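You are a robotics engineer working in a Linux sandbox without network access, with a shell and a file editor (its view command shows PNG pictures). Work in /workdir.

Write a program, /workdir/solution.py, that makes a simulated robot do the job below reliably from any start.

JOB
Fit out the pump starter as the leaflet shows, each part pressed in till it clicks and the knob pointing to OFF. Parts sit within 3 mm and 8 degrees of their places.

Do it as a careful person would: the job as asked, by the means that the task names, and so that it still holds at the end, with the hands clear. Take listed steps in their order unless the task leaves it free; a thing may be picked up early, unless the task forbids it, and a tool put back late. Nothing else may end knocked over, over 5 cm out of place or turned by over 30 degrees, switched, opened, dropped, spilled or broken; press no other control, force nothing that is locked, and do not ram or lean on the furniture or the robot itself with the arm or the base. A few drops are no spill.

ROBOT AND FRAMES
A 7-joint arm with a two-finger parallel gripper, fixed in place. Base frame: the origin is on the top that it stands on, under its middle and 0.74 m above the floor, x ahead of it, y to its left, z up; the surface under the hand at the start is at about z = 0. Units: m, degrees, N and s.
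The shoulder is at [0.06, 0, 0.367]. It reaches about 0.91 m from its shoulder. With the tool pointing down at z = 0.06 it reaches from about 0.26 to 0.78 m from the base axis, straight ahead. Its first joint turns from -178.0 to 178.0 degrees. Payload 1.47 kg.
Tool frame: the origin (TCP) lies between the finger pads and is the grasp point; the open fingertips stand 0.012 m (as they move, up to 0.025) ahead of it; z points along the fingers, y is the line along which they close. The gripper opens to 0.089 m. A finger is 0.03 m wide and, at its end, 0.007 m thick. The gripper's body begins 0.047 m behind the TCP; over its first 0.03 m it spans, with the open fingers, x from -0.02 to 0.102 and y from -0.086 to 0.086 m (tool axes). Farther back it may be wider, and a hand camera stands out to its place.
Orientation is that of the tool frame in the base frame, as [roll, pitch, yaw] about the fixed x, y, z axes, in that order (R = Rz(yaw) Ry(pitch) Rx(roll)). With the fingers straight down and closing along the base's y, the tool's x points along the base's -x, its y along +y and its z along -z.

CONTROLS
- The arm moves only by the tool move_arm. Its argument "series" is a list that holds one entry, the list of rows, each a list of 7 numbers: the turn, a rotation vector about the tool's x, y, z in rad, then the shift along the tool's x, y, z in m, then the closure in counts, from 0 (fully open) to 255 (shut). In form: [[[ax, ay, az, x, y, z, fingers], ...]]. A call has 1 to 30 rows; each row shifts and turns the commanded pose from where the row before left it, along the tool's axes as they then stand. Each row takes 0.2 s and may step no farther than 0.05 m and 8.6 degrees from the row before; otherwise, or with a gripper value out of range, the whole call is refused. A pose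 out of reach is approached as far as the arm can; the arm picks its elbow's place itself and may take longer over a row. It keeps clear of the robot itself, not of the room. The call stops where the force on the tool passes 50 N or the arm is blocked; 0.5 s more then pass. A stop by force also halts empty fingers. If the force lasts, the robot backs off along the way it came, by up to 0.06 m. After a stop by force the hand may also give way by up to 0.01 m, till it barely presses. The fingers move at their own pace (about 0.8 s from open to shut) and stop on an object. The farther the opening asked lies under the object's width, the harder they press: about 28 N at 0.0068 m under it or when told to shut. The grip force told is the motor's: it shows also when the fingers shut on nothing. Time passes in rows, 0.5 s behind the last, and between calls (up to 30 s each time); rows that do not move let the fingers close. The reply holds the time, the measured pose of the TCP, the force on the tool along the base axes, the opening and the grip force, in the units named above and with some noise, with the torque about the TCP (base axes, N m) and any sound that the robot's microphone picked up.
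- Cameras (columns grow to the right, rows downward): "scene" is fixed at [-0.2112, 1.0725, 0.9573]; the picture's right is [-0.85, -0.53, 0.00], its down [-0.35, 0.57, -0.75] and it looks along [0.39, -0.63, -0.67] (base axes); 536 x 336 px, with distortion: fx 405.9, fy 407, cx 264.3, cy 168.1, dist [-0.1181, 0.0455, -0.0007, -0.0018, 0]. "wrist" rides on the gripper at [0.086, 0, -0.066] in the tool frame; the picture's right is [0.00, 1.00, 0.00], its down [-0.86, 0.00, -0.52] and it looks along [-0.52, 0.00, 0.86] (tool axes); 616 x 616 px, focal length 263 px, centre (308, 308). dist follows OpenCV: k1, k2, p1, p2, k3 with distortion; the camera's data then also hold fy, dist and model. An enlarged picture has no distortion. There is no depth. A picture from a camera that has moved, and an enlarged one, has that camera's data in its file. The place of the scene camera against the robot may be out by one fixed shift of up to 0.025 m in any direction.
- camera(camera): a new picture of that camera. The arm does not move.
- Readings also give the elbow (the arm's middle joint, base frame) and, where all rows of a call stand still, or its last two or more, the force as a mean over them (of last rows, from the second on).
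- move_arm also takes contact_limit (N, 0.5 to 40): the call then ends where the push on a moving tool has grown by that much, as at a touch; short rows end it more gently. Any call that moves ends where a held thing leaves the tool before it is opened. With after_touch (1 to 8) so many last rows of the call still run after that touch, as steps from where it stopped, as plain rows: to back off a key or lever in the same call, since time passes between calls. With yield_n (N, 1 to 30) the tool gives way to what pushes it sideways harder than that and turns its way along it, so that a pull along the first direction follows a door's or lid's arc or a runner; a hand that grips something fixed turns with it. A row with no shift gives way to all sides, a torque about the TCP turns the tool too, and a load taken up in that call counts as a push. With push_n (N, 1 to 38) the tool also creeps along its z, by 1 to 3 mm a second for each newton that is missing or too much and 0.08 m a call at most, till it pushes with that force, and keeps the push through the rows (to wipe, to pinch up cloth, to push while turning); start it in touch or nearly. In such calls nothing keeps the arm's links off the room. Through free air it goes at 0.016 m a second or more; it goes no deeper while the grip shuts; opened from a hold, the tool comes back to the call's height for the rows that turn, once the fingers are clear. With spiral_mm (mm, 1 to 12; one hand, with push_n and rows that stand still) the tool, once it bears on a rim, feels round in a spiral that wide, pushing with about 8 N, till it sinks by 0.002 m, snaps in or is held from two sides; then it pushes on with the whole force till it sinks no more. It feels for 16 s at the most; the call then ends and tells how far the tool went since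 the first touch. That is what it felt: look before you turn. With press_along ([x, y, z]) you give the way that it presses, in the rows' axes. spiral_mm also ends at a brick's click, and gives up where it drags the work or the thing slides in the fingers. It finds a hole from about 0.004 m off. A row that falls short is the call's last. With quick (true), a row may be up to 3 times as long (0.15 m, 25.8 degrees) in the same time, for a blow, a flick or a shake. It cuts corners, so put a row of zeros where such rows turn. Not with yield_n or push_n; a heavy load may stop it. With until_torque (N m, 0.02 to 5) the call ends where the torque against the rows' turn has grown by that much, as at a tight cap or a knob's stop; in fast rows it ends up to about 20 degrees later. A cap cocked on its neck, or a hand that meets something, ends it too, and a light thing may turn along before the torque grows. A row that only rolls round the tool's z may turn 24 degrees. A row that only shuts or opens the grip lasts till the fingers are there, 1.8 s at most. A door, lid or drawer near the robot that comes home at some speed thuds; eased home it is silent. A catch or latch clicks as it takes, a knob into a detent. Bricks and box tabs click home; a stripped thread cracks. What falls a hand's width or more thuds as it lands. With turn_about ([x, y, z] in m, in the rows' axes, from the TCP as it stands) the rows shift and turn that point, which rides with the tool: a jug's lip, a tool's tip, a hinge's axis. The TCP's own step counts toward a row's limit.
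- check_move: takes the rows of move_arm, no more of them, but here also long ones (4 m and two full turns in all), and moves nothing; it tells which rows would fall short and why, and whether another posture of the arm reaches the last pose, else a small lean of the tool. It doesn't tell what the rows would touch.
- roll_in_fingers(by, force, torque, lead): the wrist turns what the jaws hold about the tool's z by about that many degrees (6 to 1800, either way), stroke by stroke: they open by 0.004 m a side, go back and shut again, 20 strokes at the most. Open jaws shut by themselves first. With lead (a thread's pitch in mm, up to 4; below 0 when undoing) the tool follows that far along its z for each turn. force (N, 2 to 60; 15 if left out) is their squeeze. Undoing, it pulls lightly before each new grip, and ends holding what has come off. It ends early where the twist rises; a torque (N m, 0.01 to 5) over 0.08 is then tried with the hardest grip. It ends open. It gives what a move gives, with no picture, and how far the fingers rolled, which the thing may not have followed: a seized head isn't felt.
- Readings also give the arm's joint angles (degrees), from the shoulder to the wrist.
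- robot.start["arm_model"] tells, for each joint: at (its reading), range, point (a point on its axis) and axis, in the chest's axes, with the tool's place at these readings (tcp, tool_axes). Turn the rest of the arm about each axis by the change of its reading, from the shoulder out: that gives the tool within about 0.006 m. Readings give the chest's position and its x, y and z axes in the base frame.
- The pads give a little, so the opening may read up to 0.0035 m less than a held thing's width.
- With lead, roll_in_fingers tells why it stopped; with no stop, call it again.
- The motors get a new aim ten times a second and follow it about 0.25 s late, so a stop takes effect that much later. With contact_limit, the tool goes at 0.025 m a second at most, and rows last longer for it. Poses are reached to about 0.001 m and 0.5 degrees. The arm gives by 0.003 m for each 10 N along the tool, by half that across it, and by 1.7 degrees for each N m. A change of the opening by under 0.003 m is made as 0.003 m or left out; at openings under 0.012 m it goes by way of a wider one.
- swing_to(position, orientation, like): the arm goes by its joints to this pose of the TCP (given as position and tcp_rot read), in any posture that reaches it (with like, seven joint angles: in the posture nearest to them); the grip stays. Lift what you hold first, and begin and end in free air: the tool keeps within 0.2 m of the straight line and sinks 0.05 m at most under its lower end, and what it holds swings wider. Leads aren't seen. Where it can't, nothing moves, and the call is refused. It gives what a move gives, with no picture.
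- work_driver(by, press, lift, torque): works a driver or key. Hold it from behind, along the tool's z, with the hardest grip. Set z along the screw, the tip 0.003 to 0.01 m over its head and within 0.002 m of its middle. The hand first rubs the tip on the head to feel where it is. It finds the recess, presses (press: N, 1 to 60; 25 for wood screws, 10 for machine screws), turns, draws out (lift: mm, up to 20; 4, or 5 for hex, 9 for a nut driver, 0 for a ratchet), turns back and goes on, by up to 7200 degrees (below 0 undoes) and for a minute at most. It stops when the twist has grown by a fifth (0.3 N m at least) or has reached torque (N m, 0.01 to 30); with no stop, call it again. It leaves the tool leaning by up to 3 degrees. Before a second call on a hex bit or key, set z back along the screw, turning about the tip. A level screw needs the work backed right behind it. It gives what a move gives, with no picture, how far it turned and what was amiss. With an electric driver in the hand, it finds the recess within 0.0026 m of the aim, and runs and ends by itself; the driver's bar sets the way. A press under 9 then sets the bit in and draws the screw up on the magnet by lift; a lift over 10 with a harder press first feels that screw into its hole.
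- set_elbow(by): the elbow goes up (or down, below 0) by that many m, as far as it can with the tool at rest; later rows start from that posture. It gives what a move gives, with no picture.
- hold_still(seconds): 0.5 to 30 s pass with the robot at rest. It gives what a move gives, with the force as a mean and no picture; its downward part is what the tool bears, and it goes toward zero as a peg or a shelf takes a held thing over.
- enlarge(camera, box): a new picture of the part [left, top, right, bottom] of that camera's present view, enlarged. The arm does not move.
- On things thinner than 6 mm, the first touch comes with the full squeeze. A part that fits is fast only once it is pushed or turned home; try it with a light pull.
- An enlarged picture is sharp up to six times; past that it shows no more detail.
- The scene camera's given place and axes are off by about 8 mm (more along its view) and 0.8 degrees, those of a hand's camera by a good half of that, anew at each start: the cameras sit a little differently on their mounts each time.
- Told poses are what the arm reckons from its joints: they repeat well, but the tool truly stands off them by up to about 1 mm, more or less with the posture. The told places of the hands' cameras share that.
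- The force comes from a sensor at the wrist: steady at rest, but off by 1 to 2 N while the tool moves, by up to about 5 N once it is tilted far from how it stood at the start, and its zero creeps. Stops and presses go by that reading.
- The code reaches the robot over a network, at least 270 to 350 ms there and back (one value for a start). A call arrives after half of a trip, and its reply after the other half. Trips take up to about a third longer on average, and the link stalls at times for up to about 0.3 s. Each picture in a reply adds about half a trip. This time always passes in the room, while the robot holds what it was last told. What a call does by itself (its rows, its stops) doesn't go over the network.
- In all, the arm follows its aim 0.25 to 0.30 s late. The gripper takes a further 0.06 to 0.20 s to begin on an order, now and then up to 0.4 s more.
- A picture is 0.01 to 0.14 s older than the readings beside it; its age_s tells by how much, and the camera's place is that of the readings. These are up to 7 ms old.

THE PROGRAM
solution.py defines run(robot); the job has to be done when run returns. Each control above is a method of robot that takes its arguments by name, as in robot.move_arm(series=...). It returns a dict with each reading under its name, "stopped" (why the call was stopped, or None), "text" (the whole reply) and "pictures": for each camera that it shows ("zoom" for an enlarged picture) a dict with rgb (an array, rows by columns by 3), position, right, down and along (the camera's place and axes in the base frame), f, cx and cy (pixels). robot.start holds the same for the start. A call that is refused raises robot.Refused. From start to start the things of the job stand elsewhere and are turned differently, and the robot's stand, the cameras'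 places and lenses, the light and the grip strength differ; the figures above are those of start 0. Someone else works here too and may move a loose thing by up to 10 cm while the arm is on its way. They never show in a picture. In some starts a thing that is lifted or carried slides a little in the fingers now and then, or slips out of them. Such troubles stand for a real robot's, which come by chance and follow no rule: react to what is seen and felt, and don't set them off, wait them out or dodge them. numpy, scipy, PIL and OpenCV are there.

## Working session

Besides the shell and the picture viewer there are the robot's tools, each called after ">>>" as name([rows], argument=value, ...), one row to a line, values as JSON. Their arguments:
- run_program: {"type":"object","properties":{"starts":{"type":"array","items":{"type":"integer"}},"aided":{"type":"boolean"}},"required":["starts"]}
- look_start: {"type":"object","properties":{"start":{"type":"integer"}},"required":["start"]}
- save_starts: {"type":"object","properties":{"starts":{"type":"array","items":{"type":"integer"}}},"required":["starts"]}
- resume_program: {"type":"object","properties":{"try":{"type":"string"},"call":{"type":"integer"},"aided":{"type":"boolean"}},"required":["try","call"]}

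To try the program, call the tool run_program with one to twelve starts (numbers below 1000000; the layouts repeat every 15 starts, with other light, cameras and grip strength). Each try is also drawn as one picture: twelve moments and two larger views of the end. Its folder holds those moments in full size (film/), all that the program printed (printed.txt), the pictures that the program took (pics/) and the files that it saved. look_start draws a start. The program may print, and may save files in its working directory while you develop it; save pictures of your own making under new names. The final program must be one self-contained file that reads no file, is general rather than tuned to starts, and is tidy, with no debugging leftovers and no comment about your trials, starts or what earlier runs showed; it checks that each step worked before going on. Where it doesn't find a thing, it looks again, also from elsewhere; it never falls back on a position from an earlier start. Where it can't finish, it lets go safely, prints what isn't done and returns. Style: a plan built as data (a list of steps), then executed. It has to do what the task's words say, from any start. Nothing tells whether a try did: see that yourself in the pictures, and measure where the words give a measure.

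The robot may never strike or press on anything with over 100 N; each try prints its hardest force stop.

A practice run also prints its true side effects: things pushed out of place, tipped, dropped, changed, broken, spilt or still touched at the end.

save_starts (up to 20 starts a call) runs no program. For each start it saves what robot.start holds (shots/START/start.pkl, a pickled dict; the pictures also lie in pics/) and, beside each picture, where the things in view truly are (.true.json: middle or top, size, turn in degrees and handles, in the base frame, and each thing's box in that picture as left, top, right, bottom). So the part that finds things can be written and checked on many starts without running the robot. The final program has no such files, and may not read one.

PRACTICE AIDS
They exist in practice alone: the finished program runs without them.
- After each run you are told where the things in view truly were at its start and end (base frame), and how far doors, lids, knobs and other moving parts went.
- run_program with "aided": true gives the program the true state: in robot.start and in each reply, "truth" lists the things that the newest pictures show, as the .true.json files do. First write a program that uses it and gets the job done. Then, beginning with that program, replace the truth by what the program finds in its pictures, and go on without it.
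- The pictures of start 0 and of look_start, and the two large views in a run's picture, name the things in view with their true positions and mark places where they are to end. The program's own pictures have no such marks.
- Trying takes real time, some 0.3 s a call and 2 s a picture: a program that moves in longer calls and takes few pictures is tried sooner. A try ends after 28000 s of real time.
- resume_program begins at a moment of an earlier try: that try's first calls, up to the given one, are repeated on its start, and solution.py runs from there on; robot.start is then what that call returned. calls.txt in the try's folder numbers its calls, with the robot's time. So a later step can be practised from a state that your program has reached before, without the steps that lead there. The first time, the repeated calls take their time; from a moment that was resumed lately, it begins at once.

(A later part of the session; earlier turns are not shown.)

View /tmp/a.png

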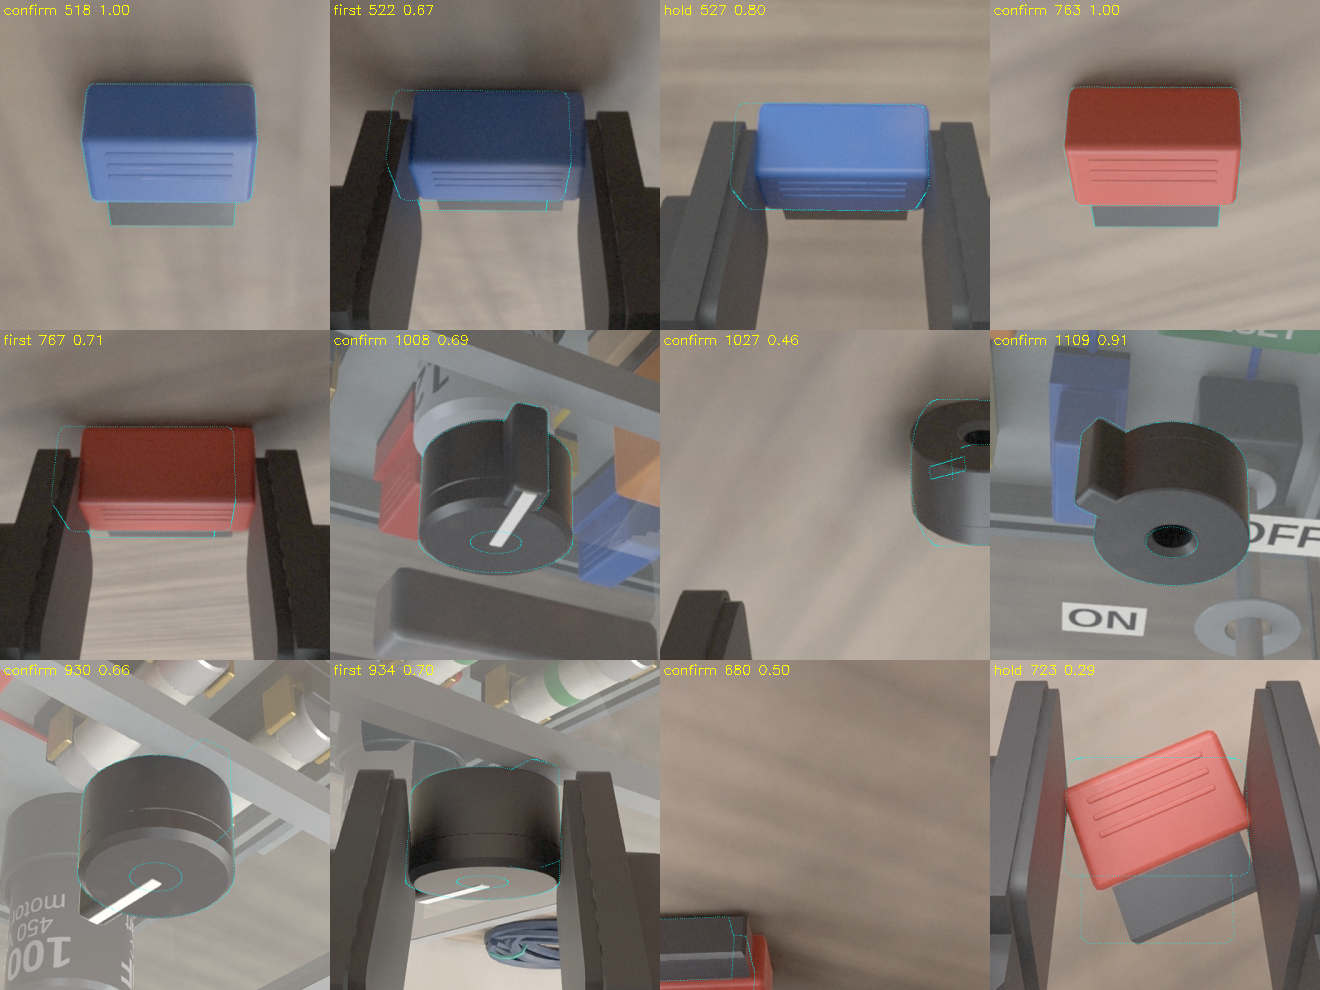

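```bash
cd /workdir; ls; wc -l src/*.py; cat dev/mk.sh; cat dev/trace.py; cat dev/e9.py; cat dev/drop.py
```

```text
__pycache__
dev
pics
runs
shots
solution.py
src
start0
    94 src/a_head.py
    90 src/b_shapes.py
   198 src/c_things.py
   193 src/d_view.py
   409 src/e_find.py
   126 src/f_arm.py
   463 src/g_room.py
   123 src/h_hand.py
   309 src/i_scout.py
   346 src/j_job.py
    56 src/k_plan.py
  2407 total
#!/bin/bash
cd /workdir; cat src/[a-z]_*.py ${@/#/dev/} > solution.py; python3 -m py_compile solution.py
import pickle, time, json as _json
from PIL import Image as _Image
TR=open('trace.txt','w')
def log(*a): print(*a,file=TR,flush=True)
def mmdeg(step): return '['+' '.join('%.2f'%v for v in np.r_[step[:3]*1e3,np.degrees(step[3:])])+']'
np.set_printoptions(precision=2,suppress=True,linewidth=200)
class Spy:
    def __init__(self,robot): self.r,self.start,self.Refused,self.n=robot,robot.start,robot.Refused,0
    def __getattr__(self,name):
        def call(**k):
            try: out=getattr(self.r,name)(**k)
            except self.Refused as e: log('   REFUSED',name,e); raise
            self.n+=1;Spy.last=out;Spy.calls=self.n
            if 'position' in out:
                known=('time','position','tcp_rot','force:','ft_torque','gripper_width','finger_force','joint angles','elbow','chest','mean force','joints allow','stops so far')
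                extra=[l for l in out['text'].split('\n') if l.strip() and not l.startswith(known)]
                extra=[l for l in extra if not l.startswith('heard: snap') and not ('changed by as much' in l and k.get('contact_limit')==3)]
                if extra: log('   #%d t%.0f'%(self.n,out['time']),name,' / '.join(extra).replace('the force on the tool changed by as much as was asked','FORCE').replace("; the commanded pose now lies on the row's line, as far along as the tool got",'')[:260],'F',out['force'])
                if name=='swing_to' and np.abs(np.subtract(out['joint angles'],k['like'])).max()>12: log('   #%d POSTURE'%self.n,np.round(k['like']),out['joint angles'])
            return out
        return call
def wrap(cls,name,after=None,before=None):
    old=getattr(cls,name)
    def new(self,*a,**k):
        if before: before(self,*a,**k)
        out=old(self,*a,**k)
        if after: after(self,out,*a,**k)
        return out
    setattr(cls,name,new)
FITS=[];ALL=[]
_fe=fit_edges
def fit_edges(shape,frame,views,*a,**k):
    fit=_fe(shape,frame,views,*a,**k);ALL.append((shape,frame,views[0],fit));del ALL[:-40];return fit
def keep(tag):
    shape,frame,v,fit=fit_edges.last
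    FITS.append(dict(tag=tag,call=Spy.calls,jpg=cv2.imencode('.jpg',v.rgb,[1,97])[1],f=v.f,centre=v.centre,frame=v.frame,expected=frame,fit=fit.frame,agreement=fit.agreement,part=Spy.part,tool=v.tool,opening=Spy.job.hand.opening))
    return fit,frame
def lean(T): return '%.0f'%math.degrees(math.asin(np.clip(T[2,0],-1,1)))
def spy_on(job):
    Spy.job=job;Spy.part=None;h=job.hand
    def start_adv(s,p):
        k=s.parts.index(p)
        if k!=Spy.part: log('==',p.name,'call',Spy.calls)
        Spy.part=k;CHECK.append((Spy.calls,k,snapshot(s)))
    wrap(Fitter,'advance',before=start_adv);wrap(Fitter,'locate',before=start_adv)
    wrap(Fitter,'lose',before=lambda s,p:log('  LOSE',p.name,'#%d'%Spy.calls,p.frame[:3,3]))
    wrap(Fitter,'make_room_for',before=lambda s,p:log('  MAKE ROOM #%d'%Spy.calls))
    wrap(Fitter,'survey',lambda s,o:log('offset',s.hand.offset*1e3,'mount',mmdeg(s.hand.mount),'starter',s.starter[:3,3]*1e3,'%.1f'%heading(s.starter[:3,0]),'MISSING' if any(p.frame is None for p in s.parts) else '',[p.name for p in s.parts if p.frame is None]))
    wrap(Fitter,'carry_out',before=lambda s,p,m:log(f' move #{Spy.calls} {"SEAT" if m.to_seat else "bench"} {lean(m.grip.pick.tool)}>{lean(m.place.tool)} w{m.grip.width*1e3:.0f} skew{gap_between(m.grip.pick.tool@m.grip.hold,m.grip.source)[1]:.0f} c{m.cost:.1f} from {m.grip.source[:2,3]} to {m.target[:2,3]}'))
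    def after(name,fn):
        old=getattr(Fitter,name)
        def new(self,*a,**k):
            ALL.clear();before=self.grip and self.grip.hold
            try: return old(self,*a,**k)
            finally:
                if ALL: fn(self,before)
        setattr(Fitter,name,new)
    def best(tag):
        fit_edges.last=max(ALL,key=lambda a:a[3].agreement);fit,e=keep(tag);return f'  {tag} #{Spy.calls} a{fit.agreement:.2f} s{fit.seen:.2f}',fit,e
    def world(tag):
        def fn(s,b):
            t,fit,e=best(tag)
            if tag=='inspect': e=s.starter@s.parts[Spy.part].seat
            log(t,mmdeg(step_between(e,fit.frame)))
        return fn
    def hold(tag):
        def fn(s,b):
            a0=ALL[0][3].agreement;t,fit,e=best(tag);log(t,f'a0 {a0:.2f} w{h.opening*1e3:.1f}',mmdeg(step_between(b,s.grip.hold)) if b is not s.grip.hold else 'same')
        return fn
    after('confirm',world('confirm'));after('socket_of',world('starter'));after('seen_in_socket',world('inspect'));after('first_hold',hold('first'));after('check_hold',hold('hold'))
    def pressing(s,home,rim): Spy.home=home;Spy.rest=h.force;Spy.steps=[];log('  press #%d from'%Spy.calls,mmdeg(step_between(home,h.tool)))
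    def pushed(s,o,*a):
        f=h.force-Spy.rest;Spy.steps.append('%.1f:%.0f'%((h.tool-Spy.home)[2,3]*1e3,f[2])+('(%.0f)'%np.hypot(*f[:2]) if np.hypot(*f[:2])>4 else '')+('*' if 'heard' in Spy.last['text'] else ''))
    wrap(Hand,'push',pushed)
    wrap(Fitter,'press',lambda s,o,home,rim:log('    ',*Spy.steps,'->','CLICK' if any('*' in t for t in Spy.steps) else 'none',mmdeg(step_between(home,h.tool)),'F',h.force-Spy.rest),pressing)
CHECK=[];STRAY=[]
def pack(v): return dict(jpg=cv2.imencode('.jpg',v.rgb,[1,98])[1],f=v.f,centre=v.centre,frame=v.frame,tool=v.tool)
_sc=spot_changes
def spot_changes(views,earlier,starter,bench):
    m=_sc(views,earlier,starter,bench);s=Spy.job
    STRAY.append(dict(call=Spy.calls,part=Spy.part,views=[pack(v) for v in views],earlier=[pack(v) for v in earlier],middle=m,state=snapshot(s),fit=None));log('  CHANGE #%d'%Spy.calls,*[carry(inverse(starter),p)*1e3 for p in m]);return m
_ft=find_tumbled
def find_tumbled(kind,views,earlier,middle,bench):
    t=time.time();f,sh=_ft(kind,views,earlier,middle,bench)
    if not earlier: STRAY.append(dict(call=Spy.calls,part=Spy.part,views=[pack(v) for v in views],earlier=[],middle=[middle],state=snapshot(Spy.job)))
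    STRAY[-1]['fit']=f.frame;log('  TUMBLED #%d a%.2f s%.2f share%.2f'%(Spy.calls,f.agreement,f.seen,sh),'up',f.frame[2,:3],'at',middle,'%.0fs'%(time.time()-t));return f,sh
_ftc=find_tilted_cover
def find_tilted_cover(views,near,bench):
    t=time.time();f=_ftc(views,near,bench)
    STRAY.append(dict(call=Spy.calls,part=Spy.part,views=[pack(v) for v in views],earlier=[],middle=[near],state=snapshot(Spy.job),fit=f.frame))
    log('  TILTED #%d a%.2f s%.2f'%(Spy.calls,f.agreement,f.seen),'up',f.frame[2,:3],'at',f.frame[:3,3],'near',near,'%.0fs'%(time.time()-t));return f
def snapshot(s):
    return pickle.dumps(dict(starter=s.starter,leaflet=s.leaflet,bench=s.bench,hand={k:getattr(s.hand,k) for k in ('mount','offset','camera','closure','aim','posture')},parts=[{k:getattr(p,k) for k in ('frame','lost_at','in_socket','pressed','fitted')} for p in s.parts],posts=s.posts,bare=np.packbits(s.chart.bare),taken=np.packbits(s.chart.taken)))
def revive(s,blob):
    st=pickle.loads(blob);s.starter,s.leaflet,s.bench=st['starter'],st['leaflet'],st['bench'];vars(s.hand).update(st['hand'])
    for p,d in zip(s.parts,st['parts']): vars(p).update(d)
    s.posts=st.get('posts',[])
    sh=s.chart.grid.shape;s.chart.bare,s.chart.taken=[np.unpackbits(st[k])[:sh[0]*sh[1]].reshape(sh).astype(bool) for k in ('bare','taken')];s.chart.measure()
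def resumed(robot,run,call):
    first=pickle.load(open(f'/workdir/runs/{run}/first.pkl','rb'));spy=Spy(robot);spy.start=first;spy.n=Spy.calls=call
    s=Fitter(spy);revive(s,[c for c in pickle.load(open(f'/workdir/runs/{run}/check.pkl','rb')) if c[0]==call][-1][2]);s.hand.call('hold_still',seconds=0.5);s.last_views=s.views_of_starter();return s
def save_all(s):
    pickle.dump(STRAY,open('stray.pkl','wb'));pickle.dump(FITS,open('fits.pkl','wb'));pickle.dump(CHECK,open('check.pkl','wb'));pickle.dump(s.hand.robot.start,open('first.pkl','wb'))
RESUME=None
import traceback
def attempt(name, action):
    try: action()
    except Setback as e:
        log('  SETBACK #%d'%Spy.calls,name,e);print(f"{name}: {e}");return False
    except Exception as e:
        log('  CRASH #%d'%Spy.calls,traceback.format_exc());print(f"{name}: CRASH {e}");return False
    return True
def run(robot):
    Spy.calls=0
    s=resumed(robot,*RESUME) if RESUME else Fitter(Spy(robot))
    spy_on(s)
    try:
        plan=make_plan(s)
        if RESUME: plan=[st for st in plan[4:] if not (isinstance(st.action,partial) and st.action.args[-1].fitted)]
        undone=execute(plan,s)
        if undone: attempt('stand down',s.stand_down)
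        log('END undone',[u.name for u in undone],'calls',Spy.calls,'t',Spy.last['time']);print('undone',[u.name for u in undone[:1]])
    finally:
        save_all(s)
DROPPED=[];_ins=Fitter.insert;DRNG=np.random.default_rng()
def _drop(s,move):
    p,h=s.held,s.hand
    if DROPPED.count(p.name)>=(2 if DROP_COVER else 1) or p.kind is COVER_KIND and not DROP_COVER or DROP_COVER and p.kind not in (COVER_KIND,KNOB_KIND): return _ins(s,move)
    DROPPED.append(p.name);nav=s.navigator()
    for _ in range(300):
        big=p.kind is COVER_KIND
        at=carry(s.starter,[DRNG.uniform(-.1,.1)*(1+big),DRNG.uniform(-.06,.06)*(1+big),0]);T=move.place.hover.copy();T[:3,:3]=turn_by(DRNG.normal(0,.05 if big else .2,3))@turn(Z,DRNG.uniform(-40,40))@T[:3,:3];T[:2,3]=at[:2];T[2,3]+=DRNG.uniform(0,.04)
        q,ok=h.chain.solve([T],move.place.posture)
        if ok[0] and nav.clearance(q,np.vstack([s.balls(),hand_balls(s.grip.width+.02)]))[0]>.01: break
    else: return _ins(s,move)
    s.go(q[0]);h.set_fingers(s.grip.width+.02);h.set_fingers(0);log('  DROP #%d'%Spy.calls);raise Setback('dropped for practice')
Fitter.insert=_drop
DROP_COVER=True
```

```bash
cd /workdir/src; cat a_head.py b_shapes.py c_things.py
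```

```text
"""Fit out the pump starter as its leaflet shows.

The hand camera is calibrated on the starter's base, and every thing is found by fitting a
model of its shape to pictures. A part that lies on its side is stood up on a free spot of the
bench, taken from above, looked at in the fingers and pressed home. The cover and the knob follow.
"""
import copy
import itertools
import math
from dataclasses import dataclass, field, replace
from functools import cache, partial

import cv2
import numpy as np
from scipy import ndimage, optimize
from scipy.sparse import csgraph
from scipy.spatial import ConvexHull
from scipy.spatial.transform import Rotation

MM = 1e-3
X, Y, Z = np.eye(3)
RANDOM = np.random.default_rng(0)


# ---------------------------------------------------------------------------------------------
# Poses (4 x 4 matrices)
# ---------------------------------------------------------------------------------------------

def unit(v):
    return v / max(np.linalg.norm(v), 1e-12)


def turn_by(rotvec):
    return cv2.Rodrigues(np.asarray(rotvec, float))[0]


def turn_of(rot):
    return Rotation.from_matrix(rot).as_rotvec()


def turn(axis, degrees):
    return turn_by(np.asarray(axis, float) * math.radians(degrees))


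def pose(place=(0, 0, 0), rot=np.eye(3)):
    out = np.eye(4)
    out[:3, :3], out[:3, 3] = rot, place
    return out


def inverse(frame):
    return pose(-frame[:3, :3].T @ frame[:3, 3], frame[:3, :3].T)


def carry(frame, points):
    return np.asarray(points, float) @ frame[:3, :3].T + frame[:3, 3]


def shifted(frame, by):
    return pose(frame[:3, 3] + by, frame[:3, :3])


def raised(frame, by):
    return shifted(frame, by * Z)


def nudged(frame, step):
    """The pose shifted by step[:3] and turned by step[3:] about its own origin."""
    return pose(frame[:3, 3] + step[:3], turn_by(step[3:]) @ frame[:3, :3])


def step_between(a, b):
    return np.r_[b[:3, 3] - a[:3, 3], turn_of(b[:3, :3] @ a[:3, :3].T)]


def gap_between(a, b):
    """Distance (m) and angle (degrees) between two poses."""
    step = step_between(a, b)
    return np.linalg.norm(step[:3]), math.degrees(np.linalg.norm(step[3:]))


def heading(v):
    return math.degrees(math.atan2(v[1], v[0]))


def angle_between(a, b):
    return math.degrees(math.acos(np.clip(unit(a) @ unit(b), -1, 1)))


def spread(shift_mm, turn_degrees):
    """Standard deviations of a pose: three shifts and three turns."""
    return np.r_[np.broadcast_to(shift_mm, 3) * MM, np.radians(np.broadcast_to(turn_degrees, 3))]


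# ---------------------------------------------------------------------------------------------
# Shapes (given in mm, kept in m)
# ---------------------------------------------------------------------------------------------

class Solid:
    """A convex piece of a thing."""

    def __init__(self, points_mm, paint=None, outlined=True, turned=False):
        hull = ConvexHull(np.asarray(points_mm, float) * MM)
        self.paint, self.outlined, self.turned = paint, outlined, turned
        self.corners = hull.points[hull.vertices]
        _, first = np.unique(hull.equations.round(6), axis=0, return_index=True)
        self.planes = hull.equations[first]
        face, side = np.nonzero(hull.neighbors > np.arange(len(hull.neighbors))[:, None])
        normals = np.stack([hull.equations[face, :3], hull.equations[hull.neighbors[face, side], :3]], 1)
        ends = np.stack([hull.simplices[face, (side + 1) % 3], hull.simplices[face, (side + 2) % 3]], 1)
        bent = (normals[:, 0] * normals[:, 1]).sum(1) < 0.9999
        self.edges, self.edge_normals = hull.points[ends[bent]], normals[bent]

    def outline(self, eye):
        facing = (self.edge_normals * (eye - self.edges[:, :1])).sum(2) > 0
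        return self.edges[facing[:, 0] != facing[:, 1]]

    def hides(self, points, eye, grow=-0.15 * MM):
        """Which points have this solid between themselves and the eye."""
        near = points @ self.planes[:, :3].T + self.planes[:, 3] - grow
        far = eye @ self.planes[:, :3].T + self.planes[:, 3] - grow
        cut = near / np.where(np.abs(near - far) < 1e-12, 1e-12, near - far)
        enter = np.where(near > 0, np.where(far < 0, cut, 2), 0).max(1)
        leave = np.where((far > 0) & (near <= 0), cut, 1).min(1)
        return enter < leave


def block(size, z, paint=None, at=(0, 0), rounding=0, outlined=True):
    """A box of that size in x and y between the two heights z, with rounded edges if asked."""
    half = np.array([size[0], size[1], z[1] - z[0]]) / 2 - rounding
    bulge = [rounding * unit(np.array(v)) for v in itertools.product((0, 1.0), repeat=3) if any(v)]
    middle = np.array([*at, (z[0] + z[1]) / 2])
    points = [middle + (half + b) * s for s in itertools.product((-1, 1), repeat=3) for b in bulge]
    return Solid(np.unique(points, axis=0), paint, outlined)


def circle(diameter, z, at=(0, 0), sides=32):
    a = np.linspace(0, 2 * np.pi, sides, endpoint=False)
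    return np.c_[at[0] + diameter / 2 * np.cos(a), at[1] + diameter / 2 * np.sin(a), np.full(sides, z)]


def rectangle(size, z, at=(0, 0)):
    return np.array([[at[0] + sx * size[0] / 2, at[1] + sy * size[1] / 2, z]
                     for sx, sy in ((-1, -1), (1, -1), (1, 1), (-1, 1))])


def lathe(profile, paint=None, at=(0, 0), sides=32):
    """A turned piece from its (diameter, height) pairs."""
    return Solid(np.vstack([circle(d, z, at, sides) for d, z in profile]), paint, turned=True)


class Shape:
    """Solids, and lines on them where the colour changes: (closed polygon, the way it faces)."""

    def __init__(self, solids, lines=()):
        self.solids = solids
        self.lines = [(np.stack([p, np.roll(p, -1, 0)], 1) * MM, facing) for p, facing in lines]
        self.corners = np.vstack([s.corners for s in solids])
        self.low, self.high = self.corners.min(0), self.corners.max(0)
        self.middle = (self.low + self.high) / 2
        self.radius = np.linalg.norm(self.corners - self.middle, axis=1).max()
        self.round = all(s.turned for s in solids)  # a spin about its z does not show

    def lowest(self, frame):
        return carry(frame, self.corners)[:, 2].min()

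    def contour(self, eye, spacing):
        """Points on the edges that the eye sees, and the edges' directions there."""
        edges = [s.outline(eye) for s in self.solids if s.outlined]
        edges += [e for e, facing in self.lines if facing is None or unit(eye - e[0, 0]) @ facing > 0.2]
        edges = np.concatenate(edges)
        along = edges[:, 1] - edges[:, 0]
        length = np.linalg.norm(along, axis=1)
        run = np.cumsum(length)
        marks = np.arange(spacing / 2, run[-1], spacing)
        k = np.searchsorted(run, marks)
        points = edges[k, 1] - along[k] * ((run[k] - marks) / length[k])[:, None]
        seen = ~self.hides(points, eye)
        return points[seen], (along[k] / length[k, None])[seen]

    def hides(self, points, eye, grow=-0.15 * MM):
        return np.any([s.hides(points, eye, grow) for s in self.solids], axis=0)


# ---------------------------------------------------------------------------------------------
# The starter and its parts. In the starter's frame x runs towards the switch, y towards the
# row of capacitors. A part's origin lies under its middle when it stands as it is fitted.
# ---------------------------------------------------------------------------------------------

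CUPS = {"black": ((-84, 36), 43, 30), "silver": ((-28, 36), 35, 28)}  # place, diameter, height
RELAY_AT, TRIP_AT, SHAFT_AT = (25, 36), (81, 36), (91, -32)
RELAY_PINS = [(x, y) for x in (-9, 9) for y in (-6, 6)]
TRIP_PINS = [(-10, -7), (10, -7), (0, 8)]
LINKS_AT = {"red": (-17, -31), "yellow": (17, -31), "blue": (51, -31)}
FUSES_AT = [(-94, -31), (-58, -31)]
OFF_LABEL, ON_LABEL = ((22, 11), (91, 2)), ((18, 11), (59, -32))  # size, place on the cover


def starter_shape():
    solids = [block((240, 150), (0, 8)), block((25.5, 25.5), (8, 29.7), at=SHAFT_AT, rounding=1.5),
              lathe([(15.7, 30), (15.7, 35.7)], at=SHAFT_AT),
              lathe([(6, 35), (6, 79), (4, 80)], at=SHAFT_AT, sides=16)]
    solids += [block((3, 142), (8, 20), at=(x, 0), outlined=False) for x in (-114.5, 114.5)]
    solids += [block((232, 3), (8, 20), at=(0, y), outlined=False) for y in (-69.5, 69.5)]
    solids += [lathe([(d - 0.2, 8.5), (d - 0.2, top)], at=at) for at, d, top in CUPS.values()]
    solids += [block(size, z, at=(x, 0), outlined=False)
               for x in (-132, 132) for size, z in (((22, 23), (0, 4)), ((9, 9), (4, 7)))]
    lines = []
    for at, pins, hole in ((RELAY_AT, RELAY_PINS, 5.5), (TRIP_AT, TRIP_PINS, 5.2)):
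        solids.append(block((36, 30), (8, 22), at=at, outlined=False))
        lines += [(rectangle((36, 30), 22, at), Z)] + [(circle(hole, 22, np.add(at, p)), Z) for p in pins]
    for at in LINKS_AT.values():
        solids.append(block((18.8, 31.8), (9, 22), at=at))
        lines.append((rectangle((11.5, 24.5), 22, at), Z))
    for x, y in FUSES_AT:
        solids.append(block((22, 60), (8, 12.4), at=(x, y)))
        solids += [block((1.5, 8.6), (13, 26), at=(x + a, y + b)) for a in (-8.45, 8.45) for b in (-20, 20)]
        solids += [block((14, 3), (12, 21), at=(x, y + b), outlined=False) for b in (-28, 28)]
    return Shape(solids, lines)


def pins_at(places):
    return [lathe([(3, 0), (5, 1), (5, 10)], "gold", at, sides=10) for at in places]


def can_shape(diameter, height, paint):
    return Shape([lathe([(diameter - 3, 0), (diameter, 1.5), (diameter, height - 1.5), (diameter - 3, height)],
                        paint)])


def link_shape(paint):
    foot = np.vstack([rectangle((8.9, 21.9), 0), rectangle((11.1, 24.1), 1.1), rectangle((11.1, 24.1), 10)])
    return Shape([block((14.2, 30), (10, 28), paint, rounding=1.5), Solid(foot, "black")])


def fuse_shape():
    caps = [lathe([(14, 15.9 * s), (14, 25 * s), (13, 25.5 * s)], "white", sides=24) for s in (-1, 1)]
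    cuts = ((-15.9, -2.7, "white"), (-2.7, 2.7, "green"), (2.7, 15.9, "white"))
    return Shape(caps + [lathe([(13.55, a), (13.55, b)], paint, sides=24) for a, b, paint in cuts])


STARTER = starter_shape()
RELAY = Shape([block((29, 22), (15, 44), "orange", rounding=1.2), block((29.6, 23), (10, 15), "black", rounding=0.4),
               *pins_at(RELAY_PINS)])
TRIP = Shape([block((32, 26), (10, 37), "green", rounding=1.3), lathe([(9, 37), (9, 42)], "red", (0, 5), sides=20),
              *pins_at(TRIP_PINS)])
KNOB = Shape([lathe([(26, 0), (26, 15), (24, 16)], "black", sides=28),
              block((6, 8), (0, 16), "black", (0, 14), rounding=1), block((2.2, 17), (16, 16.2), "white", (0, 8.5))],
             [(circle(8.7, 0), -Z)])
COVER = Shape([block((240, 150), (0, 63)), block((69, 15), (62, 80), rounding=1.5)],
              [(rectangle((228, 138), 63), Z), (circle(24, 63.2, SHAFT_AT), Z), (circle(10, 63.2, SHAFT_AT), Z)]
              + [(rectangle(size, 63.1, at), Z) for size, at in (OFF_LABEL, ON_LABEL)])
LEAFLET, LEAFLET_SLOPE = Shape([block((424, 330), (-10, 0), at=(0, 163))]), turn(X, 54)
WALL, WALL_BEHIND_LEAFLET = Shape([block((3000, 400), (0, 2000), at=(0, 200))]), 0.19
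STAND = Shape([block((280, 380), (65, 100), at=(0, 60)), lathe([(150, 100), (150, 440)], at=(60, 0)),
               lathe([(150, 0), (150, 65)], at=(0, 0)), lathe([(80, 100), (80, 1400)], at=(-110, 210))])


UPRIGHT, UPSIDE_DOWN, ON_BACK, ON_FRONT = np.eye(3), turn(X, 180), turn(X, 90), turn(X, -90)
ON_LEFT, ON_RIGHT, ON_BUTTON = turn(Y, -90), turn(Y, 90), turn(X, 158)
HALF_TURNS = [np.eye(3), turn(Z, 180)]
ANY_TURN = [turn(Z, a) for a in range(0, 360, 15)]


@dataclass(eq=False)
class Pinch:
    """A pair of faces for the jaws; face holds points on the plane midway between them."""
    closing: np.ndarray
    width: float
    face: np.ndarray
    cost: float  # how ill it suits putting the part in; if endless, it only serves to tip the part over


@dataclass(eq=False)
class Kind:
    shape: Shape
    paint: str  # the colour it is spotted by
    patch: tuple  # least and most area of that colour, mm^2
    rests: list  # the ways it can lie on the bench
    pinches: list
    alike: list  # the turns that leave it looking the same
    travel: float  # from first meeting its socket to home, mm
    tips: float  # how far above its origin the fingertips stay when it goes in, mm
    up: np.ndarray = field(default_factory=lambda: Z)  # its axis that points up when it is fitted
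    headroom: float = 25  # how far above its socket it is brought along, mm
    cradle: float = 0.0  # how far above its socket's mouth it still lies safely, mm
    straddle: float = 0.0  # the opening at which the fingertips press on it
    lettered: bool = False  # only the marks on it tell its top from its foot
    floors: tuple = ()  # (direction, height) of its own faces that the fingertips must stay above
    least_share: float = 0.15  # how well its colours have to agree with a picture

    def nearest_up(self, direction):
        """The axis, or the upward direction of a way of lying on its side, that is nearest to this one."""
        sides = [rest[2] for rest in self.rests if abs(rest[2, 2]) < 0.1]
        return max([*np.eye(3), *-np.eye(3), *sides], key=lambda up: up @ direction)

    def level_closings(self, up, tipping=False):
        return [(pinch, sign * pinch.closing) for pinch in self.pinches for sign in (1, -1)
                if abs(pinch.closing @ up) < 0.05 and (tipping or pinch.cost < np.inf)]


def flat_pinch(axis, size, z, cost=0.0, at=(0, 0)):
    """The pinch along one axis of a block."""
    extent = np.array([*size, z[1] - z[0]]) * MM
    marks = [[0] if k == axis else np.linspace(-0.45, 0.45, 9) * extent[k] for k in range(3)]
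    face = np.array(list(itertools.product(*marks))) + np.array([*at, np.mean(z)]) * MM
    return Pinch(np.eye(3)[axis], extent[axis], face, cost)


def round_pinch(diameter, z, angle, cost=0.0):
    """The pinch across a cylinder, at that angle from its x."""
    pinch, rot = flat_pinch(0, (diameter, 2), z, cost), turn(Z, angle)
    return replace(pinch, closing=rot @ X, face=pinch.face @ rot.T)


def cylinder_pinches(diameter, z, side_cost=0.0):
    return [*(round_pinch(diameter, z, a, side_cost) for a in (0, 90)), flat_pinch(2, [0.7 * diameter] * 2, z)]


def block_pinches(size, z, costs):
    return [flat_pinch(axis, size, z, cost) for axis, cost in enumerate(costs)]


def can_kind(diameter, height, paint, patch, travel):
    return Kind(can_shape(diameter, height, paint), paint, patch, [ON_BACK, UPRIGHT],
                cylinder_pinches(diameter, (0, height)), ANY_TURN, travel, travel + 7, lettered=True)


def link_kind(paint):
    return Kind(link_shape(paint), paint, (200, 1300), [ON_RIGHT, UPRIGHT, UPSIDE_DOWN, ON_BACK],
                [*block_pinches((14, 30), (10, 28), (0, 1)), flat_pinch(2, (11, 22), (0, 28))], HALF_TURNS, 10, 14)


BLACK_CAN = can_kind(36, 56, "black", (850, 4600), 18)
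SILVER_CAN = can_kind(28, 50, "white", (520, 3200), 16)
RELAY_KIND = Kind(RELAY, "orange", (350, 2400), [ON_BACK, UPRIGHT, UPSIDE_DOWN, ON_LEFT],
                  [*block_pinches((29, 22), (15, 44), (1, 0)), flat_pinch(2, (21, 15), (0, 44))], HALF_TURNS, 10, 19)
TRIP_KIND = Kind(TRIP, "green", (500, 2600), [ON_BACK, ON_FRONT, UPRIGHT, ON_BUTTON, ON_LEFT, ON_RIGHT],
                 block_pinches((32, 26), (10, 37), (1, 0)), [np.eye(3)], 10, 16, straddle=16 * MM)
FUSE_KIND = Kind(fuse_shape(), "green", (20, 260), [ON_BACK], cylinder_pinches(14, (-25.5, 25.5), side_cost=3),
                 [np.eye(3), turn(Y, 180)], 8.5, -4.2, up=Y, cradle=2.5, least_share=0)
KNOB_KIND = Kind(KNOB, "black", (380, 1400),
                 [UPRIGHT, UPSIDE_DOWN, *(ON_BACK @ turn(Z, a) for a in (0, -35, 35, -53, 53, -90, 90, -127, 127))],
                 [*(round_pinch(26, (0, 16), a, abs(a) / 100) for a in (0, -18, 18, -35, 35)),
                  *(round_pinch(26, (0, 16), a, np.inf) for a in (-53, 53)),
                  flat_pinch(1, (2, 31), (0, 16), 3, (0, 2.5)), flat_pinch(2, (18, 18), (0, 16))], [np.eye(3)], 8, 3.5)
COVER_KIND = Kind(COVER, "grey", (0, 0), [UPRIGHT], [flat_pinch(1, (30, 15), (63, 80))], [np.eye(3)], 7, 66,
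                  headroom=93, floors=((Z, 66 * MM),))


@dataclass(eq=False)
class Part:
    name: str
    kind: Kind
    seat: np.ndarray  # its pose in the starter's frame when it is home
    frame: np.ndarray = None  # its pose when last seen
    lost_at: np.ndarray = None  # where it was when it went missing
    in_socket: bool = False
    pressed: bool = False  # it has clicked, or has borne the full force
    fitted: bool = False
    hints: list = field(default_factory=list)  # places where its colour has shown since it went missing
    failed_grips: list = field(default_factory=list)  # tool poses


def seat_at(at, z, rot=np.eye(3)):
    return pose(np.array([*at, z]) * MM, rot)


def leaflet_parts():
    """The parts in the leaflet's order. At its seat the knob points along y, to the OFF label."""
    return [Part("start capacitor", BLACK_CAN, seat_at(CUPS["black"][0], 12)),
            Part("run capacitor", SILVER_CAN, seat_at(CUPS["silver"][0], 12)),
            Part("relay", RELAY_KIND, seat_at(RELAY_AT, 12)),
            Part("overload trip", TRIP_KIND, seat_at(TRIP_AT, 12)),
            Part("first fuse", FUSE_KIND, seat_at(FUSES_AT[0], 23, ON_BACK)),
            Part("second fuse", FUSE_KIND, seat_at(FUSES_AT[1], 23, ON_BACK)),
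            *[Part(f"{paint} link plug", link_kind(paint), seat_at(LINKS_AT[paint], 12))
              for paint in ("blue", "yellow", "red")],
            Part("cover", COVER_KIND, seat_at((0, 0), 14)),
            Part("knob", KNOB_KIND, seat_at(SHAFT_AT, 77))]
```

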